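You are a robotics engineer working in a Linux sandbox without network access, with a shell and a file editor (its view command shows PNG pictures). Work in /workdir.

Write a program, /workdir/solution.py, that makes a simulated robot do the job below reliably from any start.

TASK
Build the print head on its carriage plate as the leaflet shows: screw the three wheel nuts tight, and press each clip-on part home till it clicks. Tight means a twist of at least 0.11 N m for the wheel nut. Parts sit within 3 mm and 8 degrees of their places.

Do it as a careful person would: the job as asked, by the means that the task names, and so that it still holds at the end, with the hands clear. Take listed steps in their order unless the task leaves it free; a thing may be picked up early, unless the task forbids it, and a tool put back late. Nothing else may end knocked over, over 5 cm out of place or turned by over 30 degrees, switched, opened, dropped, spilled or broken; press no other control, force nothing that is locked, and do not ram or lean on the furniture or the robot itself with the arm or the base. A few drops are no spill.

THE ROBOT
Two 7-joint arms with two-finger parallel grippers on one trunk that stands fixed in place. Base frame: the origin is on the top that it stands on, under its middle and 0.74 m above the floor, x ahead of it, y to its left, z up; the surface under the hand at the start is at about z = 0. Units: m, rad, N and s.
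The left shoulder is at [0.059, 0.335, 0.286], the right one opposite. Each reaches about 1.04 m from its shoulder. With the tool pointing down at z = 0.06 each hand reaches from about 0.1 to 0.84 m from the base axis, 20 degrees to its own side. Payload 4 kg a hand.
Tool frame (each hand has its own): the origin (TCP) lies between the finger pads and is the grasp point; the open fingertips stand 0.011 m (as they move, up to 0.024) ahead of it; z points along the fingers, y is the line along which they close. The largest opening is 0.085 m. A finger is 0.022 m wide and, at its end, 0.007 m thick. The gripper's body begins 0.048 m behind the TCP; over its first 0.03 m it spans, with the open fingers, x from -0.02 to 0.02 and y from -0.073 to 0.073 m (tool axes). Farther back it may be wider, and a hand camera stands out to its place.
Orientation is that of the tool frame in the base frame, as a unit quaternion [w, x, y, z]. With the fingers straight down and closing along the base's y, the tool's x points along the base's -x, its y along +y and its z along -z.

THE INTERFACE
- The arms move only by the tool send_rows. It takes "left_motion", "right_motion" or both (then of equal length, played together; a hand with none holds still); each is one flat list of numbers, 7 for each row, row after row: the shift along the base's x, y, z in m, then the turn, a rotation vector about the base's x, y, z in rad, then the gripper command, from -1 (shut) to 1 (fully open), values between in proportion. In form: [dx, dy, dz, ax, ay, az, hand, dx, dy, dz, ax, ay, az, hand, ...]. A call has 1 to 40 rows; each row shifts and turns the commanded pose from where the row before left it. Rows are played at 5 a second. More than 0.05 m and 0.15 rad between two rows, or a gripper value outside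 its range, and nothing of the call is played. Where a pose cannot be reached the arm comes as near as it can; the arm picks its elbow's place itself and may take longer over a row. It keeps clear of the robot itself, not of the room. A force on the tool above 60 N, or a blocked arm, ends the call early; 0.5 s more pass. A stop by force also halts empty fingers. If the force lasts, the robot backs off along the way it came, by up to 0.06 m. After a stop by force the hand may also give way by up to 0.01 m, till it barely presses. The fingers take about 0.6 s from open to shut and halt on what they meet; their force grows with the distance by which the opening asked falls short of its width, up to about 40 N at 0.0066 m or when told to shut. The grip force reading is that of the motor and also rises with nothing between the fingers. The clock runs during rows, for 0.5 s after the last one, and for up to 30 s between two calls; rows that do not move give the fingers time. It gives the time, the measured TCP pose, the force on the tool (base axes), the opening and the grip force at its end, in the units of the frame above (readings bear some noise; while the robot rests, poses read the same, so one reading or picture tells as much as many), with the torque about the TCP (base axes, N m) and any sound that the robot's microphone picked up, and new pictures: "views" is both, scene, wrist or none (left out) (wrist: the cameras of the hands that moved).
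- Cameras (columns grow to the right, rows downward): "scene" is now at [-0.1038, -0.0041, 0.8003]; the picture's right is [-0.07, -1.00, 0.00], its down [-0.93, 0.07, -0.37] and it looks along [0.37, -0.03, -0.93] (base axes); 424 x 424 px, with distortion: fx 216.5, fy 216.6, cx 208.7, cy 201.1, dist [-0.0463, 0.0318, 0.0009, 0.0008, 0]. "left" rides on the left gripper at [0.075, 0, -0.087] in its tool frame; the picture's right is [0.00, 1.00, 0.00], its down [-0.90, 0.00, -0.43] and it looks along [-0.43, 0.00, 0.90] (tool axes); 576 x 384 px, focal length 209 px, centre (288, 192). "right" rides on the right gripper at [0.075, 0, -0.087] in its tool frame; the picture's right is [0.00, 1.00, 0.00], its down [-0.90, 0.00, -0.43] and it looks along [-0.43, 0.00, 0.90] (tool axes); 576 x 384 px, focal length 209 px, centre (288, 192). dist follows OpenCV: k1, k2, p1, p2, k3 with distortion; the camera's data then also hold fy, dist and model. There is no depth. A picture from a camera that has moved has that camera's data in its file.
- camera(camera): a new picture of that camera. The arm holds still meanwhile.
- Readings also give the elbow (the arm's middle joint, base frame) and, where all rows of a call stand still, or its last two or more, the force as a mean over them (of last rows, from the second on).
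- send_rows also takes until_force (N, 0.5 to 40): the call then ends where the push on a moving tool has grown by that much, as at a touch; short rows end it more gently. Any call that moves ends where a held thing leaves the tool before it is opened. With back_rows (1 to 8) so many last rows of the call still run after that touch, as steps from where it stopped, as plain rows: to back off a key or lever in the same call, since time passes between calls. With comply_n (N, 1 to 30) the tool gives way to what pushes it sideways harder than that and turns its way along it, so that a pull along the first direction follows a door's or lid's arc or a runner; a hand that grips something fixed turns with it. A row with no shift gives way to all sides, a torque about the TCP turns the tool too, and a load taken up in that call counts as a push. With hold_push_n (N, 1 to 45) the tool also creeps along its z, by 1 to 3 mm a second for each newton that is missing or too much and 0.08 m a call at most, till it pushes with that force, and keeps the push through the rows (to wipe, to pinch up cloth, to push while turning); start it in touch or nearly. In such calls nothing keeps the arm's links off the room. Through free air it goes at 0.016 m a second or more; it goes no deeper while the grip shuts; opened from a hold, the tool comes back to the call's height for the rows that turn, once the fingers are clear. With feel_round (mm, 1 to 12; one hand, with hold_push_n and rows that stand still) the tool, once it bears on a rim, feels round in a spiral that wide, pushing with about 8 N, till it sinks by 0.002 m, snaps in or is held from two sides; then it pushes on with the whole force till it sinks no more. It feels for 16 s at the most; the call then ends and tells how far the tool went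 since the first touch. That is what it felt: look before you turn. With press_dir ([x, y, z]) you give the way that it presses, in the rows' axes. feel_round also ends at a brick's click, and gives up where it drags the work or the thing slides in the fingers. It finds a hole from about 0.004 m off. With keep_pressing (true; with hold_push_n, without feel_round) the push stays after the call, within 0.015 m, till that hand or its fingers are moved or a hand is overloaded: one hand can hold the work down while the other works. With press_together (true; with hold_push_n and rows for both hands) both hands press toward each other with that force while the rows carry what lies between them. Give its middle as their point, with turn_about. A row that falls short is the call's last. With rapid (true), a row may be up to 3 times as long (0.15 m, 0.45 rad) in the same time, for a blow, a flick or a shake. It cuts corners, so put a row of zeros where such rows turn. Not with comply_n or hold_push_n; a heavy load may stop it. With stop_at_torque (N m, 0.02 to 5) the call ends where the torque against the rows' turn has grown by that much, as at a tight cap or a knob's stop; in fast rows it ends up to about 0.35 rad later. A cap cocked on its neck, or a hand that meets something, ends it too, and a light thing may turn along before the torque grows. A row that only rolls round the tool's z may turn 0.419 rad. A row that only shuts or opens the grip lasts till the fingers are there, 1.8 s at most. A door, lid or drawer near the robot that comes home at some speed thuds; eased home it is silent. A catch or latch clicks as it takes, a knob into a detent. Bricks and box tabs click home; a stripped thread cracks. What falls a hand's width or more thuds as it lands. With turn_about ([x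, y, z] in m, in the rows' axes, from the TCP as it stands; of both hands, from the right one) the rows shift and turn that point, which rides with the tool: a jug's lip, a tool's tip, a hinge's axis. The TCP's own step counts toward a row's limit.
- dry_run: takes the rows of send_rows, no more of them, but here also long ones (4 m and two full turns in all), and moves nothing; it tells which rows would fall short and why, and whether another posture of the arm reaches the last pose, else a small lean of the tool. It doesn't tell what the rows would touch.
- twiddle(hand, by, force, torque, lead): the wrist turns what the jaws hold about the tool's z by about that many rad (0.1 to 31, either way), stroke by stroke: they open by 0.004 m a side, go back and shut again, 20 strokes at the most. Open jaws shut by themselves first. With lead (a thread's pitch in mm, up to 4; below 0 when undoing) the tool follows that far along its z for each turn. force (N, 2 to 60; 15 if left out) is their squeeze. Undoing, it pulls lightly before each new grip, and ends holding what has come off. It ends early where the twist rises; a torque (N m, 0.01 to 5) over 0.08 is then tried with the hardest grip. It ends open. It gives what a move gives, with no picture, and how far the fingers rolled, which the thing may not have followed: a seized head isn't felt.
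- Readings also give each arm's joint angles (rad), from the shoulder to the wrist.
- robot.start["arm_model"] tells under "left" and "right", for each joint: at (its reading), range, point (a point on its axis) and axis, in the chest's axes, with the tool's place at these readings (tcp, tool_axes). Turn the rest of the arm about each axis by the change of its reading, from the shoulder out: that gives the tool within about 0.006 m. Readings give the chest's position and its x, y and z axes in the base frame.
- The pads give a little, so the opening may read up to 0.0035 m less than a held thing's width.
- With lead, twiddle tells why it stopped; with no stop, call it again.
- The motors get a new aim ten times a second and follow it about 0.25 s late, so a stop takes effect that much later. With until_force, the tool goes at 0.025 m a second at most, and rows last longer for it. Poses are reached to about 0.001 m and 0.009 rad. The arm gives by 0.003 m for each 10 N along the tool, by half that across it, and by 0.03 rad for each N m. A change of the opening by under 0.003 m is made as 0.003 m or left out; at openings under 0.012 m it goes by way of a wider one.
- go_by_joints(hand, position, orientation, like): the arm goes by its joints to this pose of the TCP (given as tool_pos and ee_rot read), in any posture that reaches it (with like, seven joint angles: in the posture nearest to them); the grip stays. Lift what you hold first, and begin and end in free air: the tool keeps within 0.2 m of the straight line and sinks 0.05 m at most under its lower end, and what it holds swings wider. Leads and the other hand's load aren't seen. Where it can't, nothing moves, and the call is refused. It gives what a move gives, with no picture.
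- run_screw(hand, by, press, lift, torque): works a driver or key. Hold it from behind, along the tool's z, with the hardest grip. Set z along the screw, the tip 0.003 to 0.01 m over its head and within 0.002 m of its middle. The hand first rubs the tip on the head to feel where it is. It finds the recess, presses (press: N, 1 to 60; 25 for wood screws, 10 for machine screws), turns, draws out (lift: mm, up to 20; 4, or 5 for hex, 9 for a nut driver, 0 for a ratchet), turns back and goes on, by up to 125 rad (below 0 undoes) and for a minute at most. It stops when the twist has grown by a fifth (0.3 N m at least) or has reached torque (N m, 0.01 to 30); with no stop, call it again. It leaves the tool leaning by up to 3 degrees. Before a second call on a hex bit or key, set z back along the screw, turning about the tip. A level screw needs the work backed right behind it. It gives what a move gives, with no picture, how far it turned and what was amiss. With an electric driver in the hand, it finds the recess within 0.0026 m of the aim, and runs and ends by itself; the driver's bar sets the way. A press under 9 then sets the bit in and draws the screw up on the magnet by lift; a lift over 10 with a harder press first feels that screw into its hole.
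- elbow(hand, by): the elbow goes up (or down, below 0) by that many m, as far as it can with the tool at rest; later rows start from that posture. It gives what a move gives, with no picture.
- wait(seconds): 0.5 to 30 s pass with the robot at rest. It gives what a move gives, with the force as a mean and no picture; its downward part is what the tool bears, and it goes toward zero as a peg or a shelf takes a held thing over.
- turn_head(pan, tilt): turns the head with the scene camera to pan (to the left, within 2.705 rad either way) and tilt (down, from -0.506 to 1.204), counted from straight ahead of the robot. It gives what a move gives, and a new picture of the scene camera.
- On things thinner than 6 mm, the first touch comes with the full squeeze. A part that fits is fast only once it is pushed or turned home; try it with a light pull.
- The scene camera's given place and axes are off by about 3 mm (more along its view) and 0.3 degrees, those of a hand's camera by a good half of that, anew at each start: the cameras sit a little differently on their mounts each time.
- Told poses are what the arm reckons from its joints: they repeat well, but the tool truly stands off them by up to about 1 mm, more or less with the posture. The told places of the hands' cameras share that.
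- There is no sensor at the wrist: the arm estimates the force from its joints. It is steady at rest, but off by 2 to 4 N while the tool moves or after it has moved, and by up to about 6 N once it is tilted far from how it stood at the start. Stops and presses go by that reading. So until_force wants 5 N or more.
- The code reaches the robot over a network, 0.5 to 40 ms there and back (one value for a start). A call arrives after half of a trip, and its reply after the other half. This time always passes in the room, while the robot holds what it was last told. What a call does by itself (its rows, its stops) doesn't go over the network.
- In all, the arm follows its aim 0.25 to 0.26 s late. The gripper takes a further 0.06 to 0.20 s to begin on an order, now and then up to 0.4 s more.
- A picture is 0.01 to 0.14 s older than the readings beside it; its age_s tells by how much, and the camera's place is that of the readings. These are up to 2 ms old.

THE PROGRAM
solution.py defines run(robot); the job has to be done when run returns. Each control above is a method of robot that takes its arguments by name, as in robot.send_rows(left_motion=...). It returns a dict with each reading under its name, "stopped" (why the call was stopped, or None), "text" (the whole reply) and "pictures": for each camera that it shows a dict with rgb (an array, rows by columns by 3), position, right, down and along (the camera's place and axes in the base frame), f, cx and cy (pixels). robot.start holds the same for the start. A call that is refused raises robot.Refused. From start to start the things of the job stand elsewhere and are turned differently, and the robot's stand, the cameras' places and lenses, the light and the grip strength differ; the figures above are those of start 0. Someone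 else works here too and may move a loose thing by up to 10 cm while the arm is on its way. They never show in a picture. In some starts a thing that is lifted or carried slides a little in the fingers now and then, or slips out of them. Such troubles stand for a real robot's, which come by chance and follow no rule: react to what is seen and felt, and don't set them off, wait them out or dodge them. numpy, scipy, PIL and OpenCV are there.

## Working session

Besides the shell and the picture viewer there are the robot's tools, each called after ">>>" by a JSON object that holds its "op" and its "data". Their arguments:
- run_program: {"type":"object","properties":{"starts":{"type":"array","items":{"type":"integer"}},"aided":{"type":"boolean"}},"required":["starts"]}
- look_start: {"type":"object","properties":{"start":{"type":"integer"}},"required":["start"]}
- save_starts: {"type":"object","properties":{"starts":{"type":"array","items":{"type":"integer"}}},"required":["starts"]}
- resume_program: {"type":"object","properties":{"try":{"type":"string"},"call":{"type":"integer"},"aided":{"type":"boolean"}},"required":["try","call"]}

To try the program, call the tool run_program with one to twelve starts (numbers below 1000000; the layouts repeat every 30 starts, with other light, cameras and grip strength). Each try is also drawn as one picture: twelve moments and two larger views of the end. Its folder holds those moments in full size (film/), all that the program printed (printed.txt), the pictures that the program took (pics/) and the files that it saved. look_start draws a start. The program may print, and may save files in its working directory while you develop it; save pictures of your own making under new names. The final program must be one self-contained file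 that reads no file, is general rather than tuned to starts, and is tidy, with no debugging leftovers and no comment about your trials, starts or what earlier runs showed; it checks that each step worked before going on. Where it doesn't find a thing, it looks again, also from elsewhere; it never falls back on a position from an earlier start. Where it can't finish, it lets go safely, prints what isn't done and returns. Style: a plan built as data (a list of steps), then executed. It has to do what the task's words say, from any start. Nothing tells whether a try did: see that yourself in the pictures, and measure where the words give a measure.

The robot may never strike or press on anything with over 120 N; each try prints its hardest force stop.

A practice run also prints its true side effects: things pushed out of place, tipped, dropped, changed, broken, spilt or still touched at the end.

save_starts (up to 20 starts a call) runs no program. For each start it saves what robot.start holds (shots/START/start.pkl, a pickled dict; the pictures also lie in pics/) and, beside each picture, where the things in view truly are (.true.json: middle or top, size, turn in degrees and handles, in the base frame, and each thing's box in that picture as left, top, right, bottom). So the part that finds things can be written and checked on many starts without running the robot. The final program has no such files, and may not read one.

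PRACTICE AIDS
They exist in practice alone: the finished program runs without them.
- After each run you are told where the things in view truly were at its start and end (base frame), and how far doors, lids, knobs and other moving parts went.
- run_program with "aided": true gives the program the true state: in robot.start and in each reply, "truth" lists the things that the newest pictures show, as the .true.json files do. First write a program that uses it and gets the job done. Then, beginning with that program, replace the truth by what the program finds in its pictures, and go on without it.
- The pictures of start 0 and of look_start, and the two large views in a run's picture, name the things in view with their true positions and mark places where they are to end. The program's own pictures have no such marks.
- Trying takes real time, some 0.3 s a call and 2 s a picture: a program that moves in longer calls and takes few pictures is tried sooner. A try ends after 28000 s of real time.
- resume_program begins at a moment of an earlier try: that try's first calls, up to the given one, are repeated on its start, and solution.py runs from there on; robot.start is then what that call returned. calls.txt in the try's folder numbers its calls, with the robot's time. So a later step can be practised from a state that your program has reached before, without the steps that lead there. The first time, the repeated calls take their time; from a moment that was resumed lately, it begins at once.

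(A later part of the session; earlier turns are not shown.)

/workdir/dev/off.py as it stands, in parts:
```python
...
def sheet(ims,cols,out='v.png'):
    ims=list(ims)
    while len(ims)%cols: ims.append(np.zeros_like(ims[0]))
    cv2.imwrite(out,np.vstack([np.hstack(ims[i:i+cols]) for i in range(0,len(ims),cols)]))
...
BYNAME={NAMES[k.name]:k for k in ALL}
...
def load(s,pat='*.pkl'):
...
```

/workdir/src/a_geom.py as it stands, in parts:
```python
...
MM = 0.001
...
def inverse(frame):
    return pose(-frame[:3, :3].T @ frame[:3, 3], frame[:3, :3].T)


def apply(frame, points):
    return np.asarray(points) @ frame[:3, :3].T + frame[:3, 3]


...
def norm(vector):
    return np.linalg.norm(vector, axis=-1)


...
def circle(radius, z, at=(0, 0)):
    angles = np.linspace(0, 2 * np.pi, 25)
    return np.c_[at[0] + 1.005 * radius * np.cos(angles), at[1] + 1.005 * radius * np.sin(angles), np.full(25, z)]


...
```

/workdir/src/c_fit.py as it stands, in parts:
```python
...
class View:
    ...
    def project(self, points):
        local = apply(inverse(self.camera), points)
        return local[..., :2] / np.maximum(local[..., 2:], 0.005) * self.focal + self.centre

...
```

View /workdir/v.png

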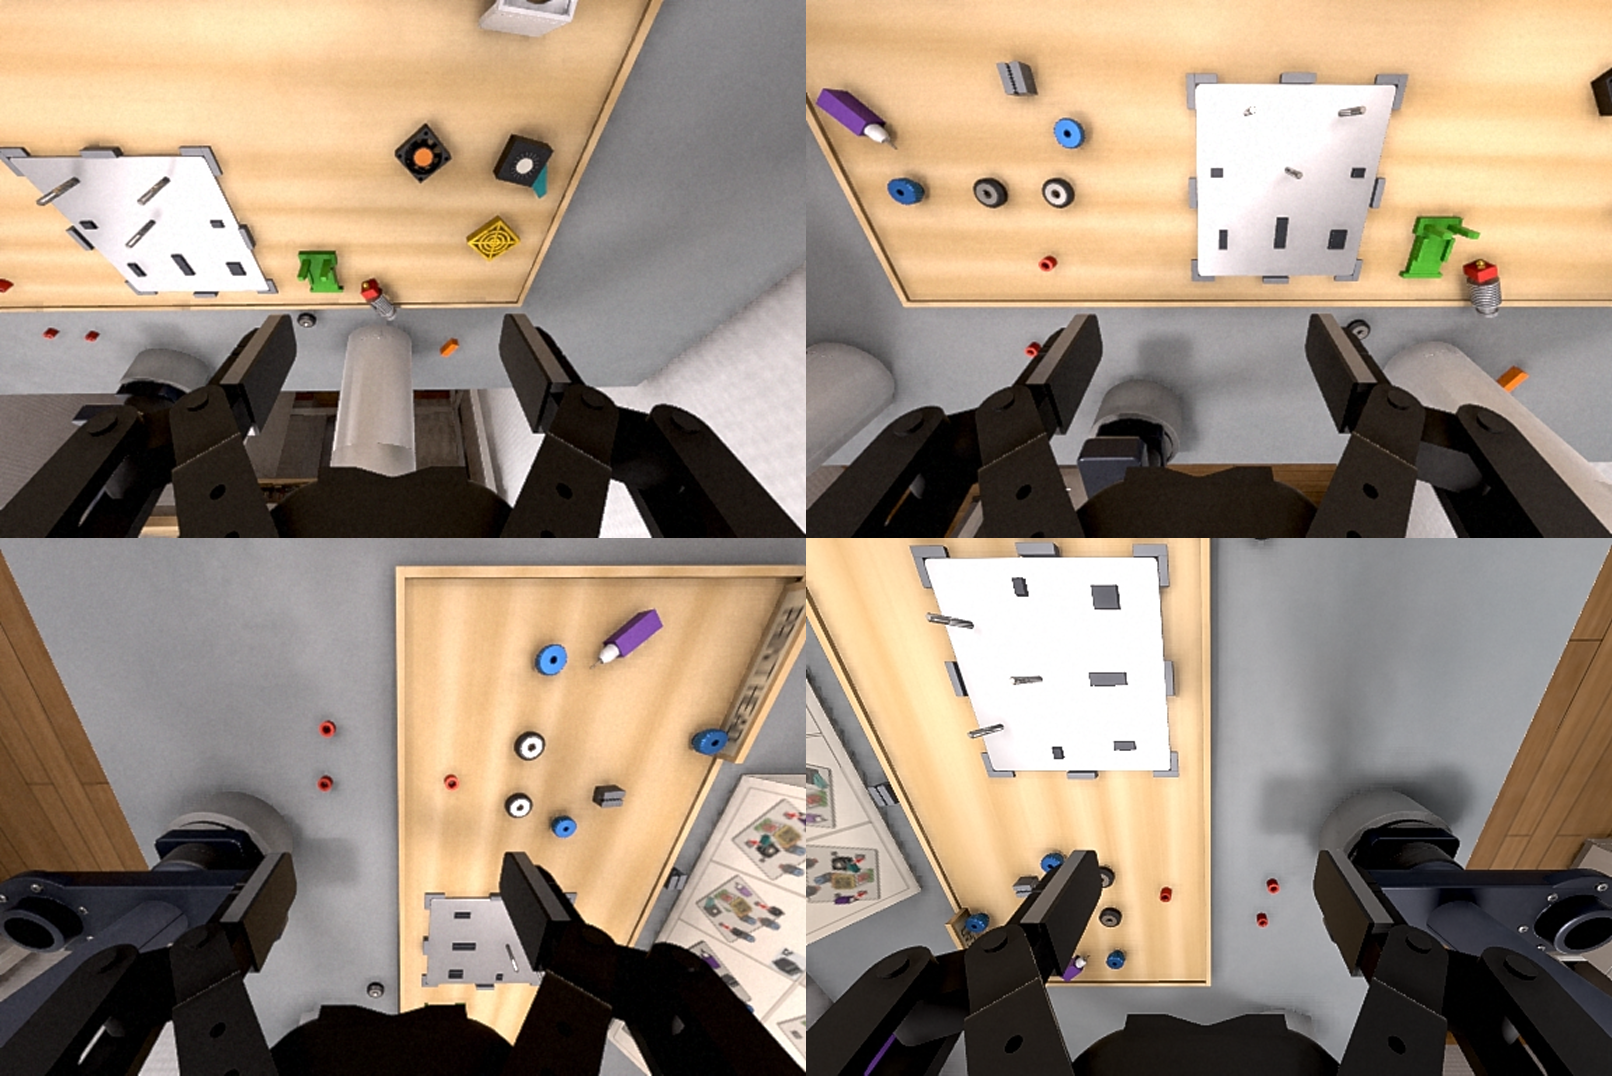

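```bash
cd /workdir && export OPENBLAS_NUM_THREADS=1 && cat > dev/c2.py <<'EOF'
exec(open('dev/off.py').read())
for s in range(30):
    T=[]
    for f in sorted(glob.glob(f'shots/{s}/pics/*.true.json')):
        for t in json.load(open(f))['things']:
            if not any(u['name']==t['name'] and norm(np.array(t['centre'])-u['centre'])<0.003 for u in T): T.append(t)
    out=[]
    n=0
    for t in T:
        if t['name'] in BYNAME:
            n+=1
            c=np.array(t['centre']); d=min(norm(c[:2]-[0.059,sg*0.335]) for sg in(1,-1))
            if d<0.2 or norm(c[:2])<0.18 or t.get('tilt',0)>3 or c[0]>0.47: out.append(f"{t['name'][-7:]}({c[0]:.3f},{c[1]:.3f} d{d:.2f} t{t.get('tilt')})")
    pl=[t for t in T if t['name']=='carriage plate'][0]
    print(s,n,pl['centre'][:2],' '.join(out))
d=pickle.load(open('shots/15/start.pkl','rb')); print(d.keys()); print(d['arm_model']['left']); print(d['chest position'])
print([ (t['name'],t['centre'],t.get('size')) for t in T if t['name'] not in BYNAME])
EOF
python3 dev/c2.py
```

```text
Traceback (most recent call last):
  File "/workdir/dev/c2.py", line 14, in <module>
    pl=[t for t in T if t['name']=='carriage plate'][0]
       ~~~~~~~~~~~~~~~~~~~~~~~~~~~~~~~~~~~~~~~~~~~~~^^^
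IndexError: list index out of range
```

```bash
cd /workdir && export OPENBLAS_NUM_THREADS=1 && sed -i "s/pl=\[t for t in T if t\['name'\]=='carriage plate'\]\[0\]/pl=([t for t in T if t['name']=='carriage plate']+[dict(centre=[0,0])])[0]/" dev/c2.py && python3 dev/c2.py
```

```text
0 16 [0, 0] d clamp(0.229,-0.315 d0.17 t0)  shroud(0.298,-0.362 d0.24 t16)
1 16 [0, 0]  spacer(0.208,0.240 d0.18 t0)  spacer(0.176,0.298 d0.12 t0) eel nut(0.253,0.306 d0.20 t0) d clamp(0.066,-0.224 d0.11 t0) d probe(0.235,0.383 d0.18 t0)
2 16 [0, 0] e wheel(0.145,0.207 d0.15 t0) d clamp(0.162,-0.305 d0.11 t0)
3 16 [0, 0]  saddle(0.125,-0.155 d0.19 t0) d clamp(0.244,-0.301 d0.19 t0)  shroud(0.320,-0.346 d0.26 t16)
4 16 [0, 0] e wheel(0.155,0.194 d0.17 t0)  shroud(0.350,-0.351 d0.29 t16)
5 16 [0, 0] e wheel(0.122,0.051 d0.29 t0)
6 16 [0, 0] e wheel(0.114,0.200 d0.15 t0) d clamp(0.179,-0.327 d0.12 t0)
7 16 [0, 0] eel nut(0.352,0.386 d0.30 t90) d clamp(0.187,-0.279 d0.14 t0)
8 16 [0, 0] e wheel(0.074,0.140 d0.20 t0) hot end(0.076,-0.129 d0.21 t0) d clamp(0.151,-0.287 d0.10 t0)
9 16 [0, 0] lt grip(0.472,0.035 d0.51 t0)
10 16 [0, 0] hot end(0.134,-0.012 d0.33 t0)
11 16 [0, 0] hot end(0.117,-0.224 d0.13 t0)
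12 15 [0, 0] hot end(0.118,-0.161 d0.18 t0)
13 16 [0, 0] d clamp(0.240,-0.320 d0.18 t0)
14 16 [0, 0] hot end(0.238,-0.257 d0.20 t0) eel nut(0.508,0.208 d0.47 t90)  saddle(0.130,-0.162 d0.19 t0) d clamp(0.194,-0.322 d0.14 t0)
15 16 [0, 0] e wheel(0.124,-0.240 d0.12 t0) hot end(0.183,-0.337 d0.12 t1)  saddle(0.219,-0.280 d0.17 t0)  shroud(0.437,-0.427 d0.39 t16)
16 16 [0, 0] e wheel(0.071,0.233 d0.10 t0)  saddle(0.120,-0.154 d0.19 t0) d clamp(0.202,-0.275 d0.16 t0)
17 16 [0, 0]  spacer(0.177,0.227 d0.16 t0)  spacer(0.218,0.314 d0.16 t0) hot end(0.056,-0.108 d0.23 t0) d clamp(0.087,-0.255 d0.08 t0)
18 16 [0, 0] 
19 16 [0, 0] e wheel(0.144,0.301 d0.09 t0) hot end(0.139,-0.152 d0.20 t0) d clamp(0.182,-0.311 d0.13 t0) d probe(0.299,0.445 d0.26 t90)
20 16 [0, 0]  saddle(0.059,-0.116 d0.22 t0) d clamp(0.177,-0.331 d0.12 t0)
21 16 [0, 0] e wheel(0.085,0.073 d0.26 t0) hot end(0.156,-0.235 d0.14 t0)
22 16 [0, 0] d clamp(0.233,-0.321 d0.17 t0)
23 16 [0, 0]  spacer(0.208,0.235 d0.18 t0) e wheel(0.227,0.301 d0.17 t0)  spacer(0.227,0.367 d0.17 t0)  shroud(0.314,-0.257 d0.27 t16)
24 16 [0, 0] hot end(0.117,-0.197 d0.15 t0) d clamp(0.193,-0.284 d0.14 t0)
25 16 [0, 0] e wheel(0.081,0.175 d0.16 t0)  spacer(0.255,0.311 d0.20 t0) eel nut(0.509,0.230 d0.46 t90)  saddle(0.100,-0.211 d0.13 t0) d clamp(0.244,-0.325 d0.19 t0)
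26 16 [0, 0] lt grip(0.471,0.040 d0.51 t0)
27 16 [0, 0]  spacer(0.187,0.274 d0.14 t90)  spacer(0.222,0.305 d0.17 t0)  saddle(0.132,-0.080 d0.27 t0)
28 16 [0, 0]  spacer(0.216,0.300 d0.16 t0) hot end(0.147,-0.261 d0.11 t0)  saddle(0.087,-0.187 d0.15 t0) d clamp(0.187,-0.379 d0.14 t0) end fan(0.239,-0.377 d0.18 t0)
29 16 [0, 0] e wheel(0.076,0.138 d0.20 t0) hot end(0.192,-0.204 d0.19 t19) d clamp(0.133,-0.275 d0.10 t0)
dict_keys(['stopped', 'text', 'time_s', 'left_tool_pos', 'left_ee_rot', 'left_ft_force', 'left_moment', 'left_grip_width', 'left_grip_force', 'left_joint angles', 'left_elbow', 'right_tool_pos', 'right_ee_rot', 'right_ft_force', 'right_moment', 'right_grip_width', 'right_grip_force', 'right_joint angles', 'right_elbow', 'chest position', 'chest axes', 'head pan, tilt', 'pictures', 'arm_model'])
{'at': [0.88925, 0.43563, 0.05428, 1.4015, -0.02391, 1.30638, 2.30698], 'range': [[-3.05433, 3.05433], [-2.19911, 2.19911], [-3.05433, 3.05433], [0.03491, 2.53073], [-3.05433, 3.05433], [-2.04204, 2.04204], [-3.05433, 3.05433]], 'point': [[0.06, 0.33, -0.1283], [0.0642, 0.3334, 0.0], [0.125, 0.2685, 0.1908], [0.1762, 0.1953, 0.3814], [0.3066, 0.0421, 0.3265], [0.3752, -0.0337, 0.2987], [0.3749, -0.0337, 0.1312]], 'axis': [[0.0, 0.0, -1.0], [0.7766, 0.63, 0.0], [0.2658, -0.3277, 0.9066], [0.7445, 0.6673, 0.0229], [0.6485, -0.7145, -0.2626], [0.7405, 0.6721, -0.0001], [-0.001, 0.0009, -1.0]], 'slides': [False, False, False, False, False, False, False], 'tcp': [0.3748, -0.0336, -0.0108], 'tool_axes': [[-1.0, -0.0008, 0.001], [-0.0008, 1.0, 0.0009], [-0.001, 0.0009, -1.0]]}
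[0.0, 0.0001, 0.2859]
[]
```

```bash
cd /workdir && export OPENBLAS_NUM_THREADS=1 && cat > dev/c3.py <<'EOF'
exec(open('dev/off.py').read())
V,T=load(15)
ims=[]
for v in [V[4],V[9],V[3],V[8]]:
    im=cv2.resize(v.rgb[:,:,::-1],None,fx=1.4,fy=1.4,interpolation=cv2.INTER_CUBIC).copy()
    for at in[(0,0),(60,330),(60,-330)]:
        for z in(0,60,120,180):
            pts=MM*circle(50,z,at)
            if apply(inverse(v.camera),pts)[:,2].min()<0.01: continue
            cv2.polylines(im,[np.int32(v.project(pts)*1.4)],True,(255,0,255),1,cv2.LINE_AA)
    ims.append(im)
sheet(ims,2)
EOF
python3 dev/c3.py; ls runs/011_start22 | head -20; grep -E "^(=====|hand|final|truth|at )" runs/011_start22/printed.txt | cut -c1-200 | head -90
```

```text
000_park.pkl
001_plate.pkl
002_plate.pkl
003_plate.pkl
004_park.pkl
005_plate.pkl
006_plate.pkl
007_plate.pkl
008_spacer_pre.pkl
009_spacer_at.pkl
010_spacer_hover.pkl
011_spacer_touch.pkl
012_spacer_done.pkl
013_spacer_pre.pkl
014_spacer_at.pkl
015_spacer_hover.pkl
016_spacer_touch.pkl
017_spacer_done.pkl
018_spacer_pre.pkl
019_spacer_at.pkl
===== spacer right t 50.9 47
at None [-0.02  0.1  -0.   -0.    0.   -0.  ] (np.float64(0.8115058346562739), 112)
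hand [-0.52  1.63 -0.04 -1.13 -0.32 -0.  ] (np.float64(0.7058911427759921), 78) plate [-0.45  0.54  0.    0.    0.   -0.05] (np.float64(0.7495161587634888), 229)
final [-35.74  56.81  -2.68  -0.62   0.06  -0.05] (np.float64(0.5062143837119425), 112)
truth [0.376, 0.04, 0.018] [0.013, 0.023] 0 160.0
===== spacer right t 69.1 76
at None [ 0.11  0.17 -0.   -0.01 -0.   -0.  ] (np.float64(0.7847816948331595), 112)
hand [-0.64  0.46 -0.03 -0.22 -0.18 -0.  ] (np.float64(0.603312293226575), 89) plate [-0.33  0.89  0.    0.    0.    0.1 ] (np.float64(0.7378647765569678), 218)
final [34.06 57.1  -2.48 -0.85 -0.04  0.1 ] (np.float64(0.5180358317224237), 112)
truth [0.376, -0.029, 0.018] [0.013, 0.023] 0 -154.0
===== spacer right t 84.4 105
at None [ 0.24  0.01 -0.   -0.01 -0.    0.  ] (np.float64(0.7761393998743289), 112)
hand [-0.73  0.08 -0.02 -0.88 -0.03 -0.  ] (np.float64(0.657521592156855), 89) plate [-0.2   0.59  0.   -0.    0.    0.15] (np.float64(0.7667491822381348), 354)
final [-0.17 17.58 -2.24 -1.19 -0.21  0.15] (np.float64(0.5260960348340366), 112)
truth [0.337, 0.005, 0.018] [0.013, 0.023] 0 -23.0
===== wheel left t 31.5 136
at None [ 0.03 -0.14 -0.02  0.    0.    0.  ] (np.float64(0.30692568437559425), 196)
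hand [-0.64  0.42 -0.05  1.68 -0.26 -0.  ] (np.float64(0.28441311795589586), 180) plate [-0.51  0.91  0.   -0.   -0.    0.03] (np.float64(0.7406775196132922), 214)
final [-35.23  56.24   5.24  -0.85   0.01   0.03] (np.float64(0.3190987129617848), 196)
truth [0.377, 0.04, 0.028] [0.023, 0.033] 0 -90.0
===== wheel left t 120.5 157
at None [ 0.22  0.2  -0.02  0.   -0.    0.  ] (np.float64(0.2983733229123487), 196)
hand [-0.38 -0.77 -0.02  1.37 -0.07 -0.  ] (np.float64(0.2575112287649244), 179) plate [-0.2   0.67 -0.   -0.   -0.   -0.03] (np.float64(0.7535531285388998), 185)
final [34.61 56.36  4.84  0.38  0.26 -0.03] (np.float64(0.313094155986354), 196)
truth [0.376, -0.03, 0.028] [0.023, 0.033] 0 -90.0
===== wheel left t 134.2 177
at None [ 0.17  0.4  -0.01 -0.01 -0.   -0.  ] (np.float64(0.3056445312290075), 196)
hand [-0.61  0.22 -0.04  1.51 -0.41 -0.  ] (np.float64(0.2383973174235237), 180) plate [-0.22  0.74 -0.   -0.   -0.   -0.01] (np.float64(0.6734561190227853), 288)
final [-0.17 16.46  5.2  -0.79  0.02 -0.01] (np.float64(0.3210881867431577), 196)
truth [0.337, 0.005, 0.028] [0.023, 0.033] 0 -92.0
===== saddle right t 105.6 203
at None [ 0.26  0.35 -0.1   0.02 -0.01  0.07] (np.float64(0.5706798451039863), 294)
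hand [-0.44  0.05 -0.12 -0.18 -0.19 -0.04] (np.float64(0.5376958893916265), 231) plate [ 0.12  0.82 -0.01  0.   -0.    0.04] (np.float64(0.6135115228363094), 373)
final [ -0.21 -36.66  -1.31  -0.45   0.14   0.03] (np.float64(0.7675582634305037), 290)
truth [0.281, 0.005, 0.029] [0.013, 0.045] 0 -90.0
===== hot end right t 174.8 253
at None [-0.4  -0.37 -0.06 -0.04 -0.    0.05] (np.float64(0.7117583217231401), 307)
hand [-0.1  -0.66  0.09 -0.26 -1.37 -0.1 ] (np.float64(0.6481277107739294), 271) plate [ 0.24  0.4  -0.    0.    0.    0.22] (np.float64(0.7604989461648729), 231)
final [ -0.83 -37.03   5.8    0.78  -0.    -0.28] (np.float64(0.6189921762000592), 266)
truth [0.28, 0.006, 0.031] [0.02, 0.042] 0 -90.0
===== clamp left t 152.9 362
at None [-0.06  0.74  0.   -0.02 -0.   -0.62] (np.float64(0.865655163710932), 110)
hand [ 0.21  0.1  -0.02 -1.11 -0.09  0.11] (np.float64(0.7948636540618328), 79) plate [-0.68  0.44 -0.   -0.   -0.   -0.02] (np.float64(0.675423114932531), 389)
final [ -0.53 -17.89  25.83  -1.3   -0.2    0.48] (np.float64(0.8899765639034829), 105)
truth [0.301, 0.006, 0.046] [0.04, 0.051] 0 -90.0
===== shroud right t 219.3 407
at None [-0.3   0.42 -0.21 -0.    0.    0.07] (np.float64(0.5726926055351833), 374)
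hand [-0.47 -1.2  -0.21 -1.21  0.4   0.68] (np.float64(0.5315590435885935), 330) plate [-0.5  -0.26 -0.   -0.    0.   -0.03] (np.float64(0.724696709223132), 415)
final [  0.76 -44.44  -2.44   0.3   -0.28  -0.36] (np.float64(0.4343110493040163), 249)
truth [0.275, 0.005, 0.032] [0.013, 0.051] 0 90.0
===== fan right t 279.6 494
at None [ 0.04  0.19 -0.09  0.02 -0.   -1.21] (np.float64(0.6276199114307385), 155)
hand [-0.9   0.12 -0.07  1.5   1.21  0.14] (np.float64(0.633399360207879), 130) plate [ 0.5  -0.36 -0.   -0.    0.    0.01] (np.float64(0.7352816867446759), 419)
final [  0.49 -41.54  36.27   2.92   0.67   0.02] (np.float64(0.8692538226720169), 130)
truth [0.275, 0.005, 0.052] [0.047, 0.057] 0 91.0
===== guard right t 305.9 552
at None [ 0.43  0.46 -0.07  0.01  0.    0.01] (np.float64(0.8877575960678927), 149)
hand [-0.66 -0.19 -0.08  0.48 -0.21  0.24] (np.float64(0.8930382684004218), 108) plate [ 0.39 -0.54 -0.   -0.   -0.    0.06] (np.float64(0.7168772469860714), 418)
final [  0.41 -44.07  37.5    5.27  -0.44   0.01] (np.float64(0.7892768716473686), 149)
truth [0.275, 0.005, 0.056] [0.051, 0.06] 0 180.0
===== blower right t 333.8 619
at None [-0.38 -0.19 -0.15  0.03  0.01 -0.07] (np.float64(0.7359405431647058), 220)
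hand [-0.97  0.2  -0.21  2.18 -0.38 -0.41] (np.float64(0.7676500686383981), 210) plate [ 0.36 -0.02 -0.   -0.    0.   -0.17] (np.float64(0.6171878929509802), 176)
final [ 51.23 -39.9   -2.08   0.38  -0.08  -0.42] (np.float64(0.905436822580285), 219)
truth [0.269, -0.04, 0.02] [0.013, 0.026] 0 -91.0
===== probe left t 246.2 665
at None [-0.12  0.42 -0.04  0.01  0.   -0.38] (np.float64(0.6515699691271463), 147)
hand [-0.16 -0.56 -0.04 -0.75 -0.12  0.27] (np.float64(0.5579602797153141), 108) plate [ 0.17 -0.56 -0.   -0.    0.   -0.08] (np.float64(0.5152704518007717), 243)
final [-49.97 -41.99  -2.31  -1.55  -0.07  -0.4 ] (np.float64(0.7699322267345265), 155)
truth [0.269, 0.055, 0.021] [0.013, 0.028] 0 -90.0
===== belt grip right t 359.8 694
at None [-0.17 -0.17 -0.01  0.   -0.01 -1.53] (np.float64(0.7513708151615908), 126)
hand [-1.03 -0.33 -0.05 -0.22 -0.12  0.69] (np.float64(0.7124460603298007), 72) plate [-1.15 -0.57 -0.   -0.   -0.   -0.09] (np.float64(0.8406648335980527), 100)
final [-55.01  15.17  -2.58  -0.17  -0.52   0.3 ] (np.float64(0.596281944998021), 126)
truth [0.334, 0.061, 0.021] [0.013, 0.028] 0 90.0
===== belt grip right t 400.9 741
at None [-0.11 -0.04 -0.03  0.   -0.   -0.27] (np.float64(0.7878775960145157), 126)
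hand [-0.41 -0.52 -0.03  0.01 -0.24  0.13] (np.float64(0.6722220386542357), 71) plate [-0.34 -0.01 -0.    0.   -0.   -0.08] (np.float64(0.629578384104501), 172)
final [57.03 16.22 -2.2   0.62 -0.69  0.12] (np.float64(0.751293281811083), 126)
truth [0.334, -0.051, 0.021] [0.013, 0.028] 0 -90.0
===== nut left t 378.9 769
at None [-0.05 -0.06 -0.01  0.01 -0.   -0.  ] (np.float64(0.42726967455186055), 104)
hand [-0.57  0.87 -0.06  2.2  -0.5   0.  ] (np.float64(0.5061784914968286), 72) plate [-0.37  0.06 -0.   -0.    0.   -0.  ] (np.float64(0.6367685769528306), 184)
final [-0.08 19.73 14.89 -0.31  0.59 -0.  ] (np.float64(0.48953383475283674), 104)
truth [0.336, 0.005, 0.041] [0.034, 0.048] 0 118.0
```

View /workdir/v.png

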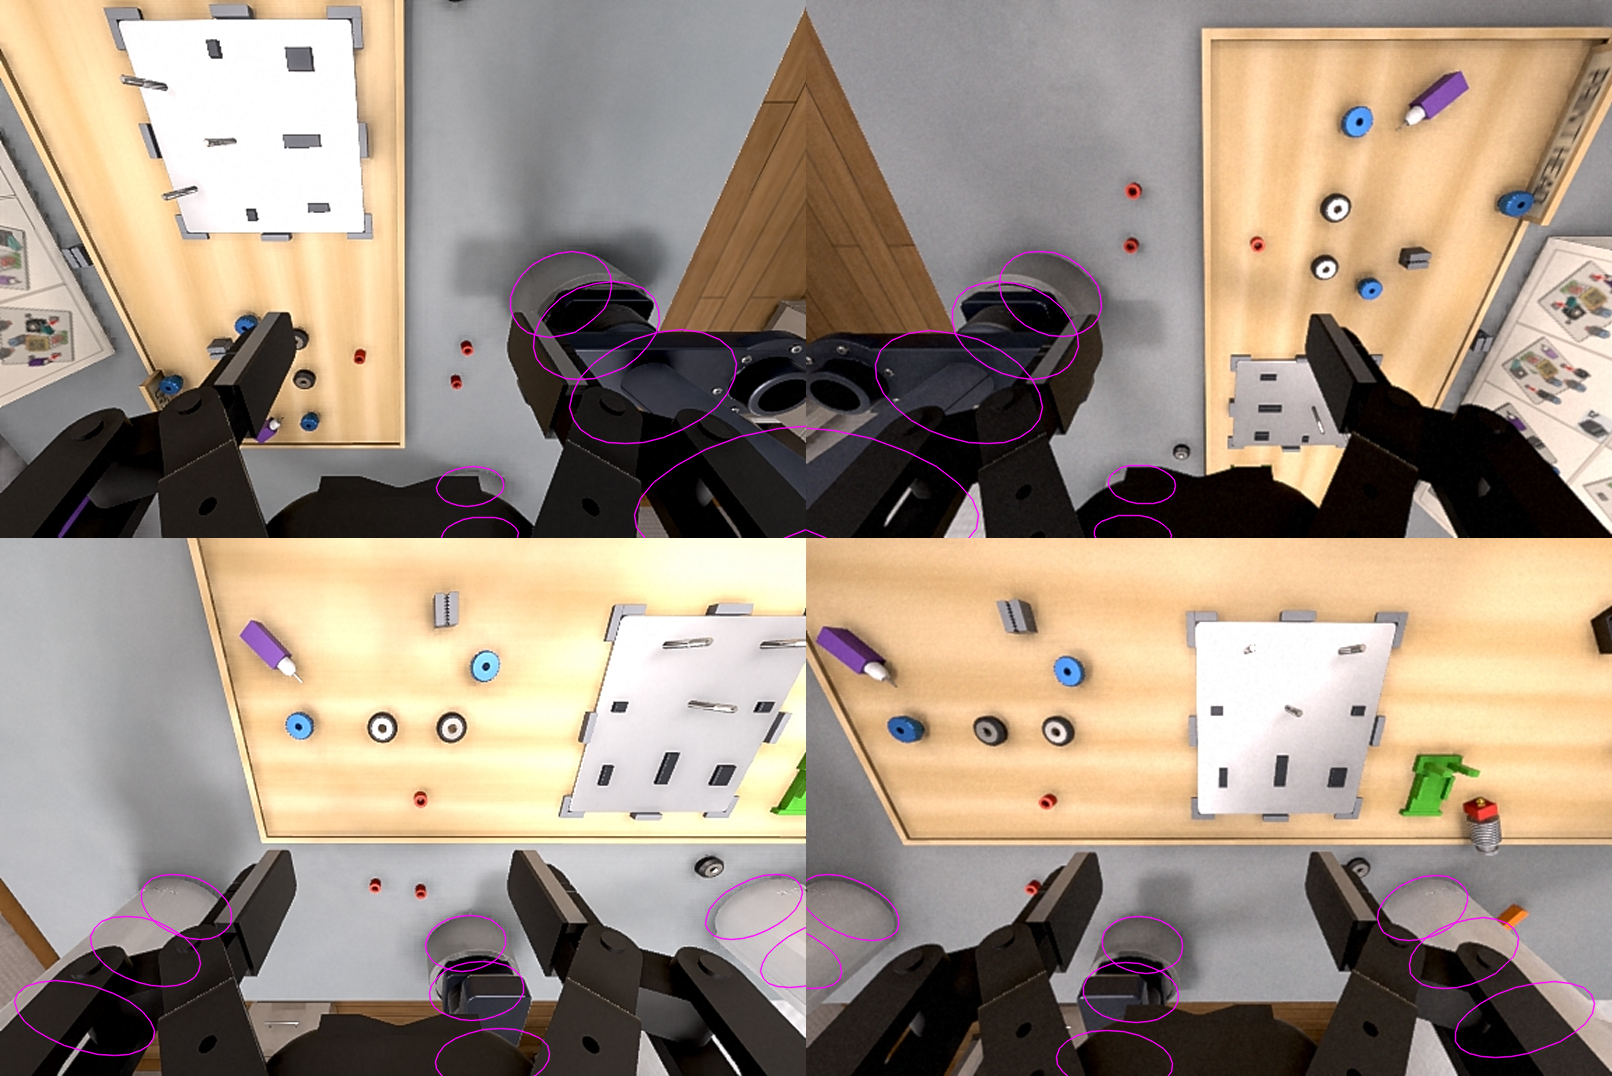

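```bash
cd /workdir && grep -E "^(=====|   (touch|push|feel|twiddle|hover)|width|The|.*rolled)" runs/011_start22/printed.txt | cut -c1-330 | head -110; ls runs/011_start22 | grep -v pkl
```

```text
===== spacer right t 50.9 47
width 0.0116 49.7
   hover None rel [-0.48  0.51 36.43] F [ 0.2 -0.4 -1.3] t 63.6 clicks 0
   touch stopped in r rel [ 0.22  0.11 -0.27] F [0.8 0.2 0.8] t 67.0 clicks 0
===== spacer right t 69.1 76
width 0.0116 49.7
   hover None rel [-0.34  0.7  34.98] F [-2.   0.7 -1.1] t 79.0 clicks 0
   touch stopped in r rel [-0.14  0.6   0.18] F [-0.5 -0.3 -1.2] t 82.3 clicks 0
===== spacer right t 84.4 105
width 0.0116 49.8
   hover None rel [ 0.39 -0.27 35.39] F [ 0.  -0.2 -0.7] t 96.4 clicks 0
   touch stopped in r rel [ 0.09 -0.07 -0.21] F [1.2 0.2 0.6] t 99.8 clicks 0
===== wheel left t 31.5 136
width 0.0243 49.8
   hover None rel [ 0.73 -0.11 24.41] F [-0.3  0.5 -0.7] t 115.5 clicks 0
   touch stopped in r rel [ 0.03 -0.41 -0.39] F [-0.2  1.7  2.2] t 118.2 clicks 0
===== wheel left t 120.5 157
width 0.0243 49.6
   hover None rel [ 0.26  0.3  25.37] F [-0.5 -0.2 -0.9] t 129.9 clicks 0
   touch stopped in r rel [0.46 0.2  9.67] F [-0.6  0.8  0.7] t 132.0 clicks 0
===== wheel left t 134.2 177
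width 0.0243 49.9
   hover None rel [-0.52  0.02 25.24] F [-0.4  1.8  0.4] t 144.1 clicks 0
   touch stopped in r rel [-0.22  0.02 -0.36] F [-0.1  1.5  0.6] t 147.0 clicks 0
===== saddle right t 105.6 203
width 0.0268 50.2
   hover None rel [ 0.51 -0.53  8.84] F [-0.1  0.4 -0.2] t 164.2 clicks 0
   touch stopped in r rel [0.41 0.27 1.04] F [0.3 0.1 0.5] t 165.7 clicks 0
   push10 stopped in r rel [0.41 0.47 1.04] F [0.  0.2 0.8] t 167.0 clicks 0
   push17 stopped in r rel [0.41 0.37 1.04] F [-0.1 -0.2  1.2] t 168.6 clicks 0
   push24 stopped in r rel [0.31 0.47 1.04] F [0.1 0.3 1.6] t 170.6 clicks 0
   push31 stopped in r rel [ 0.11  0.27 -0.06] F [-0.2 -0.1 -1.1] t 172.7 clicks 1
===== hot end right t 174.8 253
width 0.022 50.2
   hover None rel [-0.36 -0.49 25.87] F [-1.1 -0.3 -0.5] t 189.6 clicks 1
   touch stopped in r rel [-0.66 -0.49 -0.13] F [0.5 0.1 1.7] t 192.3 clicks 1
   push10 stopped in r rel [-0.46 -0.49 -0.03] F [ 0.7 -0.1  2.1] t 193.7 clicks 0
   push17 stopped in r rel [-0.56 -0.49 -0.13] F [ 0.4 -0.2  2. ] t 195.3 clicks 0
   push24 stopped in r rel [-0.46 -0.39 -0.13] F [ 0.3 -0.5  1.9] t 197.2 clicks 0
   push31 stopped in r rel [-0.46 -0.29 -0.13] F [ 0.4 -1.6  1.7] t 199.2 clicks 0
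   push40 stopped in r rel [-0.46 -0.19 -0.13] F [-0.3 -1.   2.8] t 201.7 clicks 0
   feel None rel [ 0.54  1.11 -0.03] F [-0.8 -0.8  1.8] t 211.3 clicks 0
===== clamp left t 152.9 362
width 0.034 49.9
   hover None rel [-0.25 -0.17  8.67] F [0.5 1.  0.3] t 233.8 clicks 0
   touch stopped in r rel [ 0.65 -0.27  4.77] F [ 0.8 -0.3  0.2] t 235.1 clicks 0
   push10 stopped in r rel [ 0.55 -0.27  4.87] F [0.8 0.2 0.3] t 236.5 clicks 0
   push17 stopped in r rel [ 0.35 -0.37  4.87] F [-0.4  0.4  0.5] t 238.3 clicks 0
   push24 stopped in r rel [ 0.35 -0.97  3.57] F [ 0.4  0.5 -2.7] t 240.4 clicks 1
===== shroud right t 219.3 407
width 0.0359 50.0
   hover None rel [ 0.39 -0.36 26.22] F [-0.4 -1.   0.3] t 258.2 clicks 0
   touch stopped in r rel [0.59 0.14 6.72] F [-0.1  0.   2.8] t 260.5 clicks 0
   push10 stopped in r rel [ 0.49 -0.06  6.62] F [ 0.  -0.3  2.5] t 261.8 clicks 0
   push17 stopped in r rel [0.69 0.04 6.52] F [ 1.  -0.6  2.5] t 263.5 clicks 0
   push24 stopped in r rel [0.59 0.24 6.52] F [ 0.9 -0.4  1.4] t 265.4 clicks 0
   push31 stopped in r rel [ 0.29 -0.26  5.92] F [0.9 0.4 0.3] t 267.7 clicks 0
   push40 stopped in r rel [ 0.19 -0.06  5.42] F [ 0.5 -0.4  2.1] t 270.4 clicks 0
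   feel None rel [-0.71 -1.36 -0.98] F [0.6 0.3 1.8] t 277.3 clicks 1
===== fan right t 279.6 494
width 0.03 50.3
   hover None rel [0.64 0.4  8.47] F [-0.8 -0.4  0. ] t 292.1 clicks 1
   touch stopped in r rel [ 0.64  0.3  -0.33] F [-1.   0.7  1. ] t 293.7 clicks 1
   push10 stopped in r rel [ 0.74  0.4  -0.43] F [-1.   0.5  1.5] t 295.1 clicks 0
   push17 stopped in r rel [ 0.94  0.4  -0.43] F [-1.3  0.5  1.7] t 296.8 clicks 0
   push24 stopped in r rel [ 0.84  0.4  -0.43] F [-1.7  0.4  2. ] t 298.7 clicks 0
   push31 stopped in r rel [ 0.94  0.5  -0.33] F [-1.7 -0.2  2.1] t 301.0 clicks 0
   push40 stopped in r rel [ 0.64  0.2  -1.93] F [-0.9 -0.4  0.6] t 303.9 clicks 1
===== guard right t 305.9 552
width 0.0355 49.9
   hover None rel [ 0.33 -0.19  9.03] F [0.9 0.2 0.7] t 318.7 clicks 1
   touch stopped in r rel [ 0.83  0.51 -1.37] F [-0.5 -0.1  1.2] t 320.4 clicks 1
   push10 stopped in r rel [ 0.83  0.51 -1.37] F [-0.6 -0.5  1.4] t 321.8 clicks 0
   push17 stopped in r rel [ 0.73  0.51 -1.37] F [-0.8 -0.2  1.9] t 323.5 clicks 0
   push24 stopped in r rel [ 0.83  0.61 -1.47] F [-0.5 -0.7  2.3] t 325.5 clicks 0
   push31 stopped in r rel [ 0.73  0.61 -3.57] F [-0.5 -0.6  1.2] t 328.1 clicks 0
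   push40 None rel [ 0.83  0.61 -6.47] F [-3.9 -6.8 39. ] t 330.8 clicks 1
===== blower right t 333.8 619
width 0.03 49.9
   hover None rel [-0.1   0.02  9.22] F [0.3 0.9 0. ] t 347.2 clicks 1
   touch stopped in r rel [0.1  0.02 0.92] F [0.8 1.3 1.3] t 348.7 clicks 1
   push10 stopped in r rel [0.1  0.02 0.92] F [0.9 0.9 0.9] t 350.0 clicks 0
   push17 stopped in r rel [0.1  0.12 0.82] F [0.7 0.5 2.5] t 351.4 clicks 0
   push24 stopped in r rel [ 0.4   0.02 -0.48] F [0.5 0.2 0.9] t 353.2 clicks 1
===== probe left t 246.2 665
width 0.0141 49.7
   hover None rel [0.47 0.15 9.04] F [0.4 1.4 0.2] t 370.7 clicks 1
   touch stopped in r rel [-0.13 -0.25  1.64] F [0.5 0.6 0.3] t 372.2 clicks 1
   push10 stopped in r rel [0.17 0.15 0.44] F [-0.3  1.8 -3.5] t 373.4 clicks 1
===== belt grip right t 359.8 694
width 0.0148 49.7
   hover None rel [0.83 0.52 8.65] F [ 0.1 -1.4 -0.5] t 392.3 clicks 1
   touch stopped in r rel [0.13 0.02 1.65] F [-0.2 -0.5  0.1] t 393.8 clicks 1
   push10 stopped in r rel [0.23 0.12 1.55] F [-1.  -0.5  0.5] t 395.1 clicks 0
   push17 stopped in r rel [0.53 0.22 1.55] F [-1.4 -0.4  0.5] t 396.8 clicks 0
   push24 stopped in r rel [ 0.13 -0.18  0.65] F [-1.3 -1.   0.9] t 398.8 clicks 1
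===== belt grip right t 400.9 741
width 0.0148 50.6
   hover None rel [-0.04  0.32  8.85] F [-0.8 -0.8 -0.2] t 411.8 clicks 1
   touch stopped in r rel [0.16 0.32 1.25] F [-0.7 -0.8  0.7] t 413.3 clicks 1
   push10 stopped in r rel [-0.04  0.42  0.25] F [-0.5 -0.9 -2.1] t 414.6 clicks 1
===== nut left t 378.9 769
width 0.0192 49.5
   hover None rel [ 0.12  0.38 15.32] F [-0.6  1.5  1.3] t 431.1 clicks 1
   touch stopped in r rel [0.32 0.28 4.52] F [-0.1  0.5  1.2] t 433.0 clicks 1
   twiddle the twist at rel [ 0.72 -0.52  0.02] F [-0.2  1.4  1.3] t 547.8 clicks 1
fingers rolled: 12.915 | strokes: 6 | stopped: the twist at the wrist rose to the torque asked for 1120
calls.txt
film
film.png
pics
printed.txt
solution.py
```

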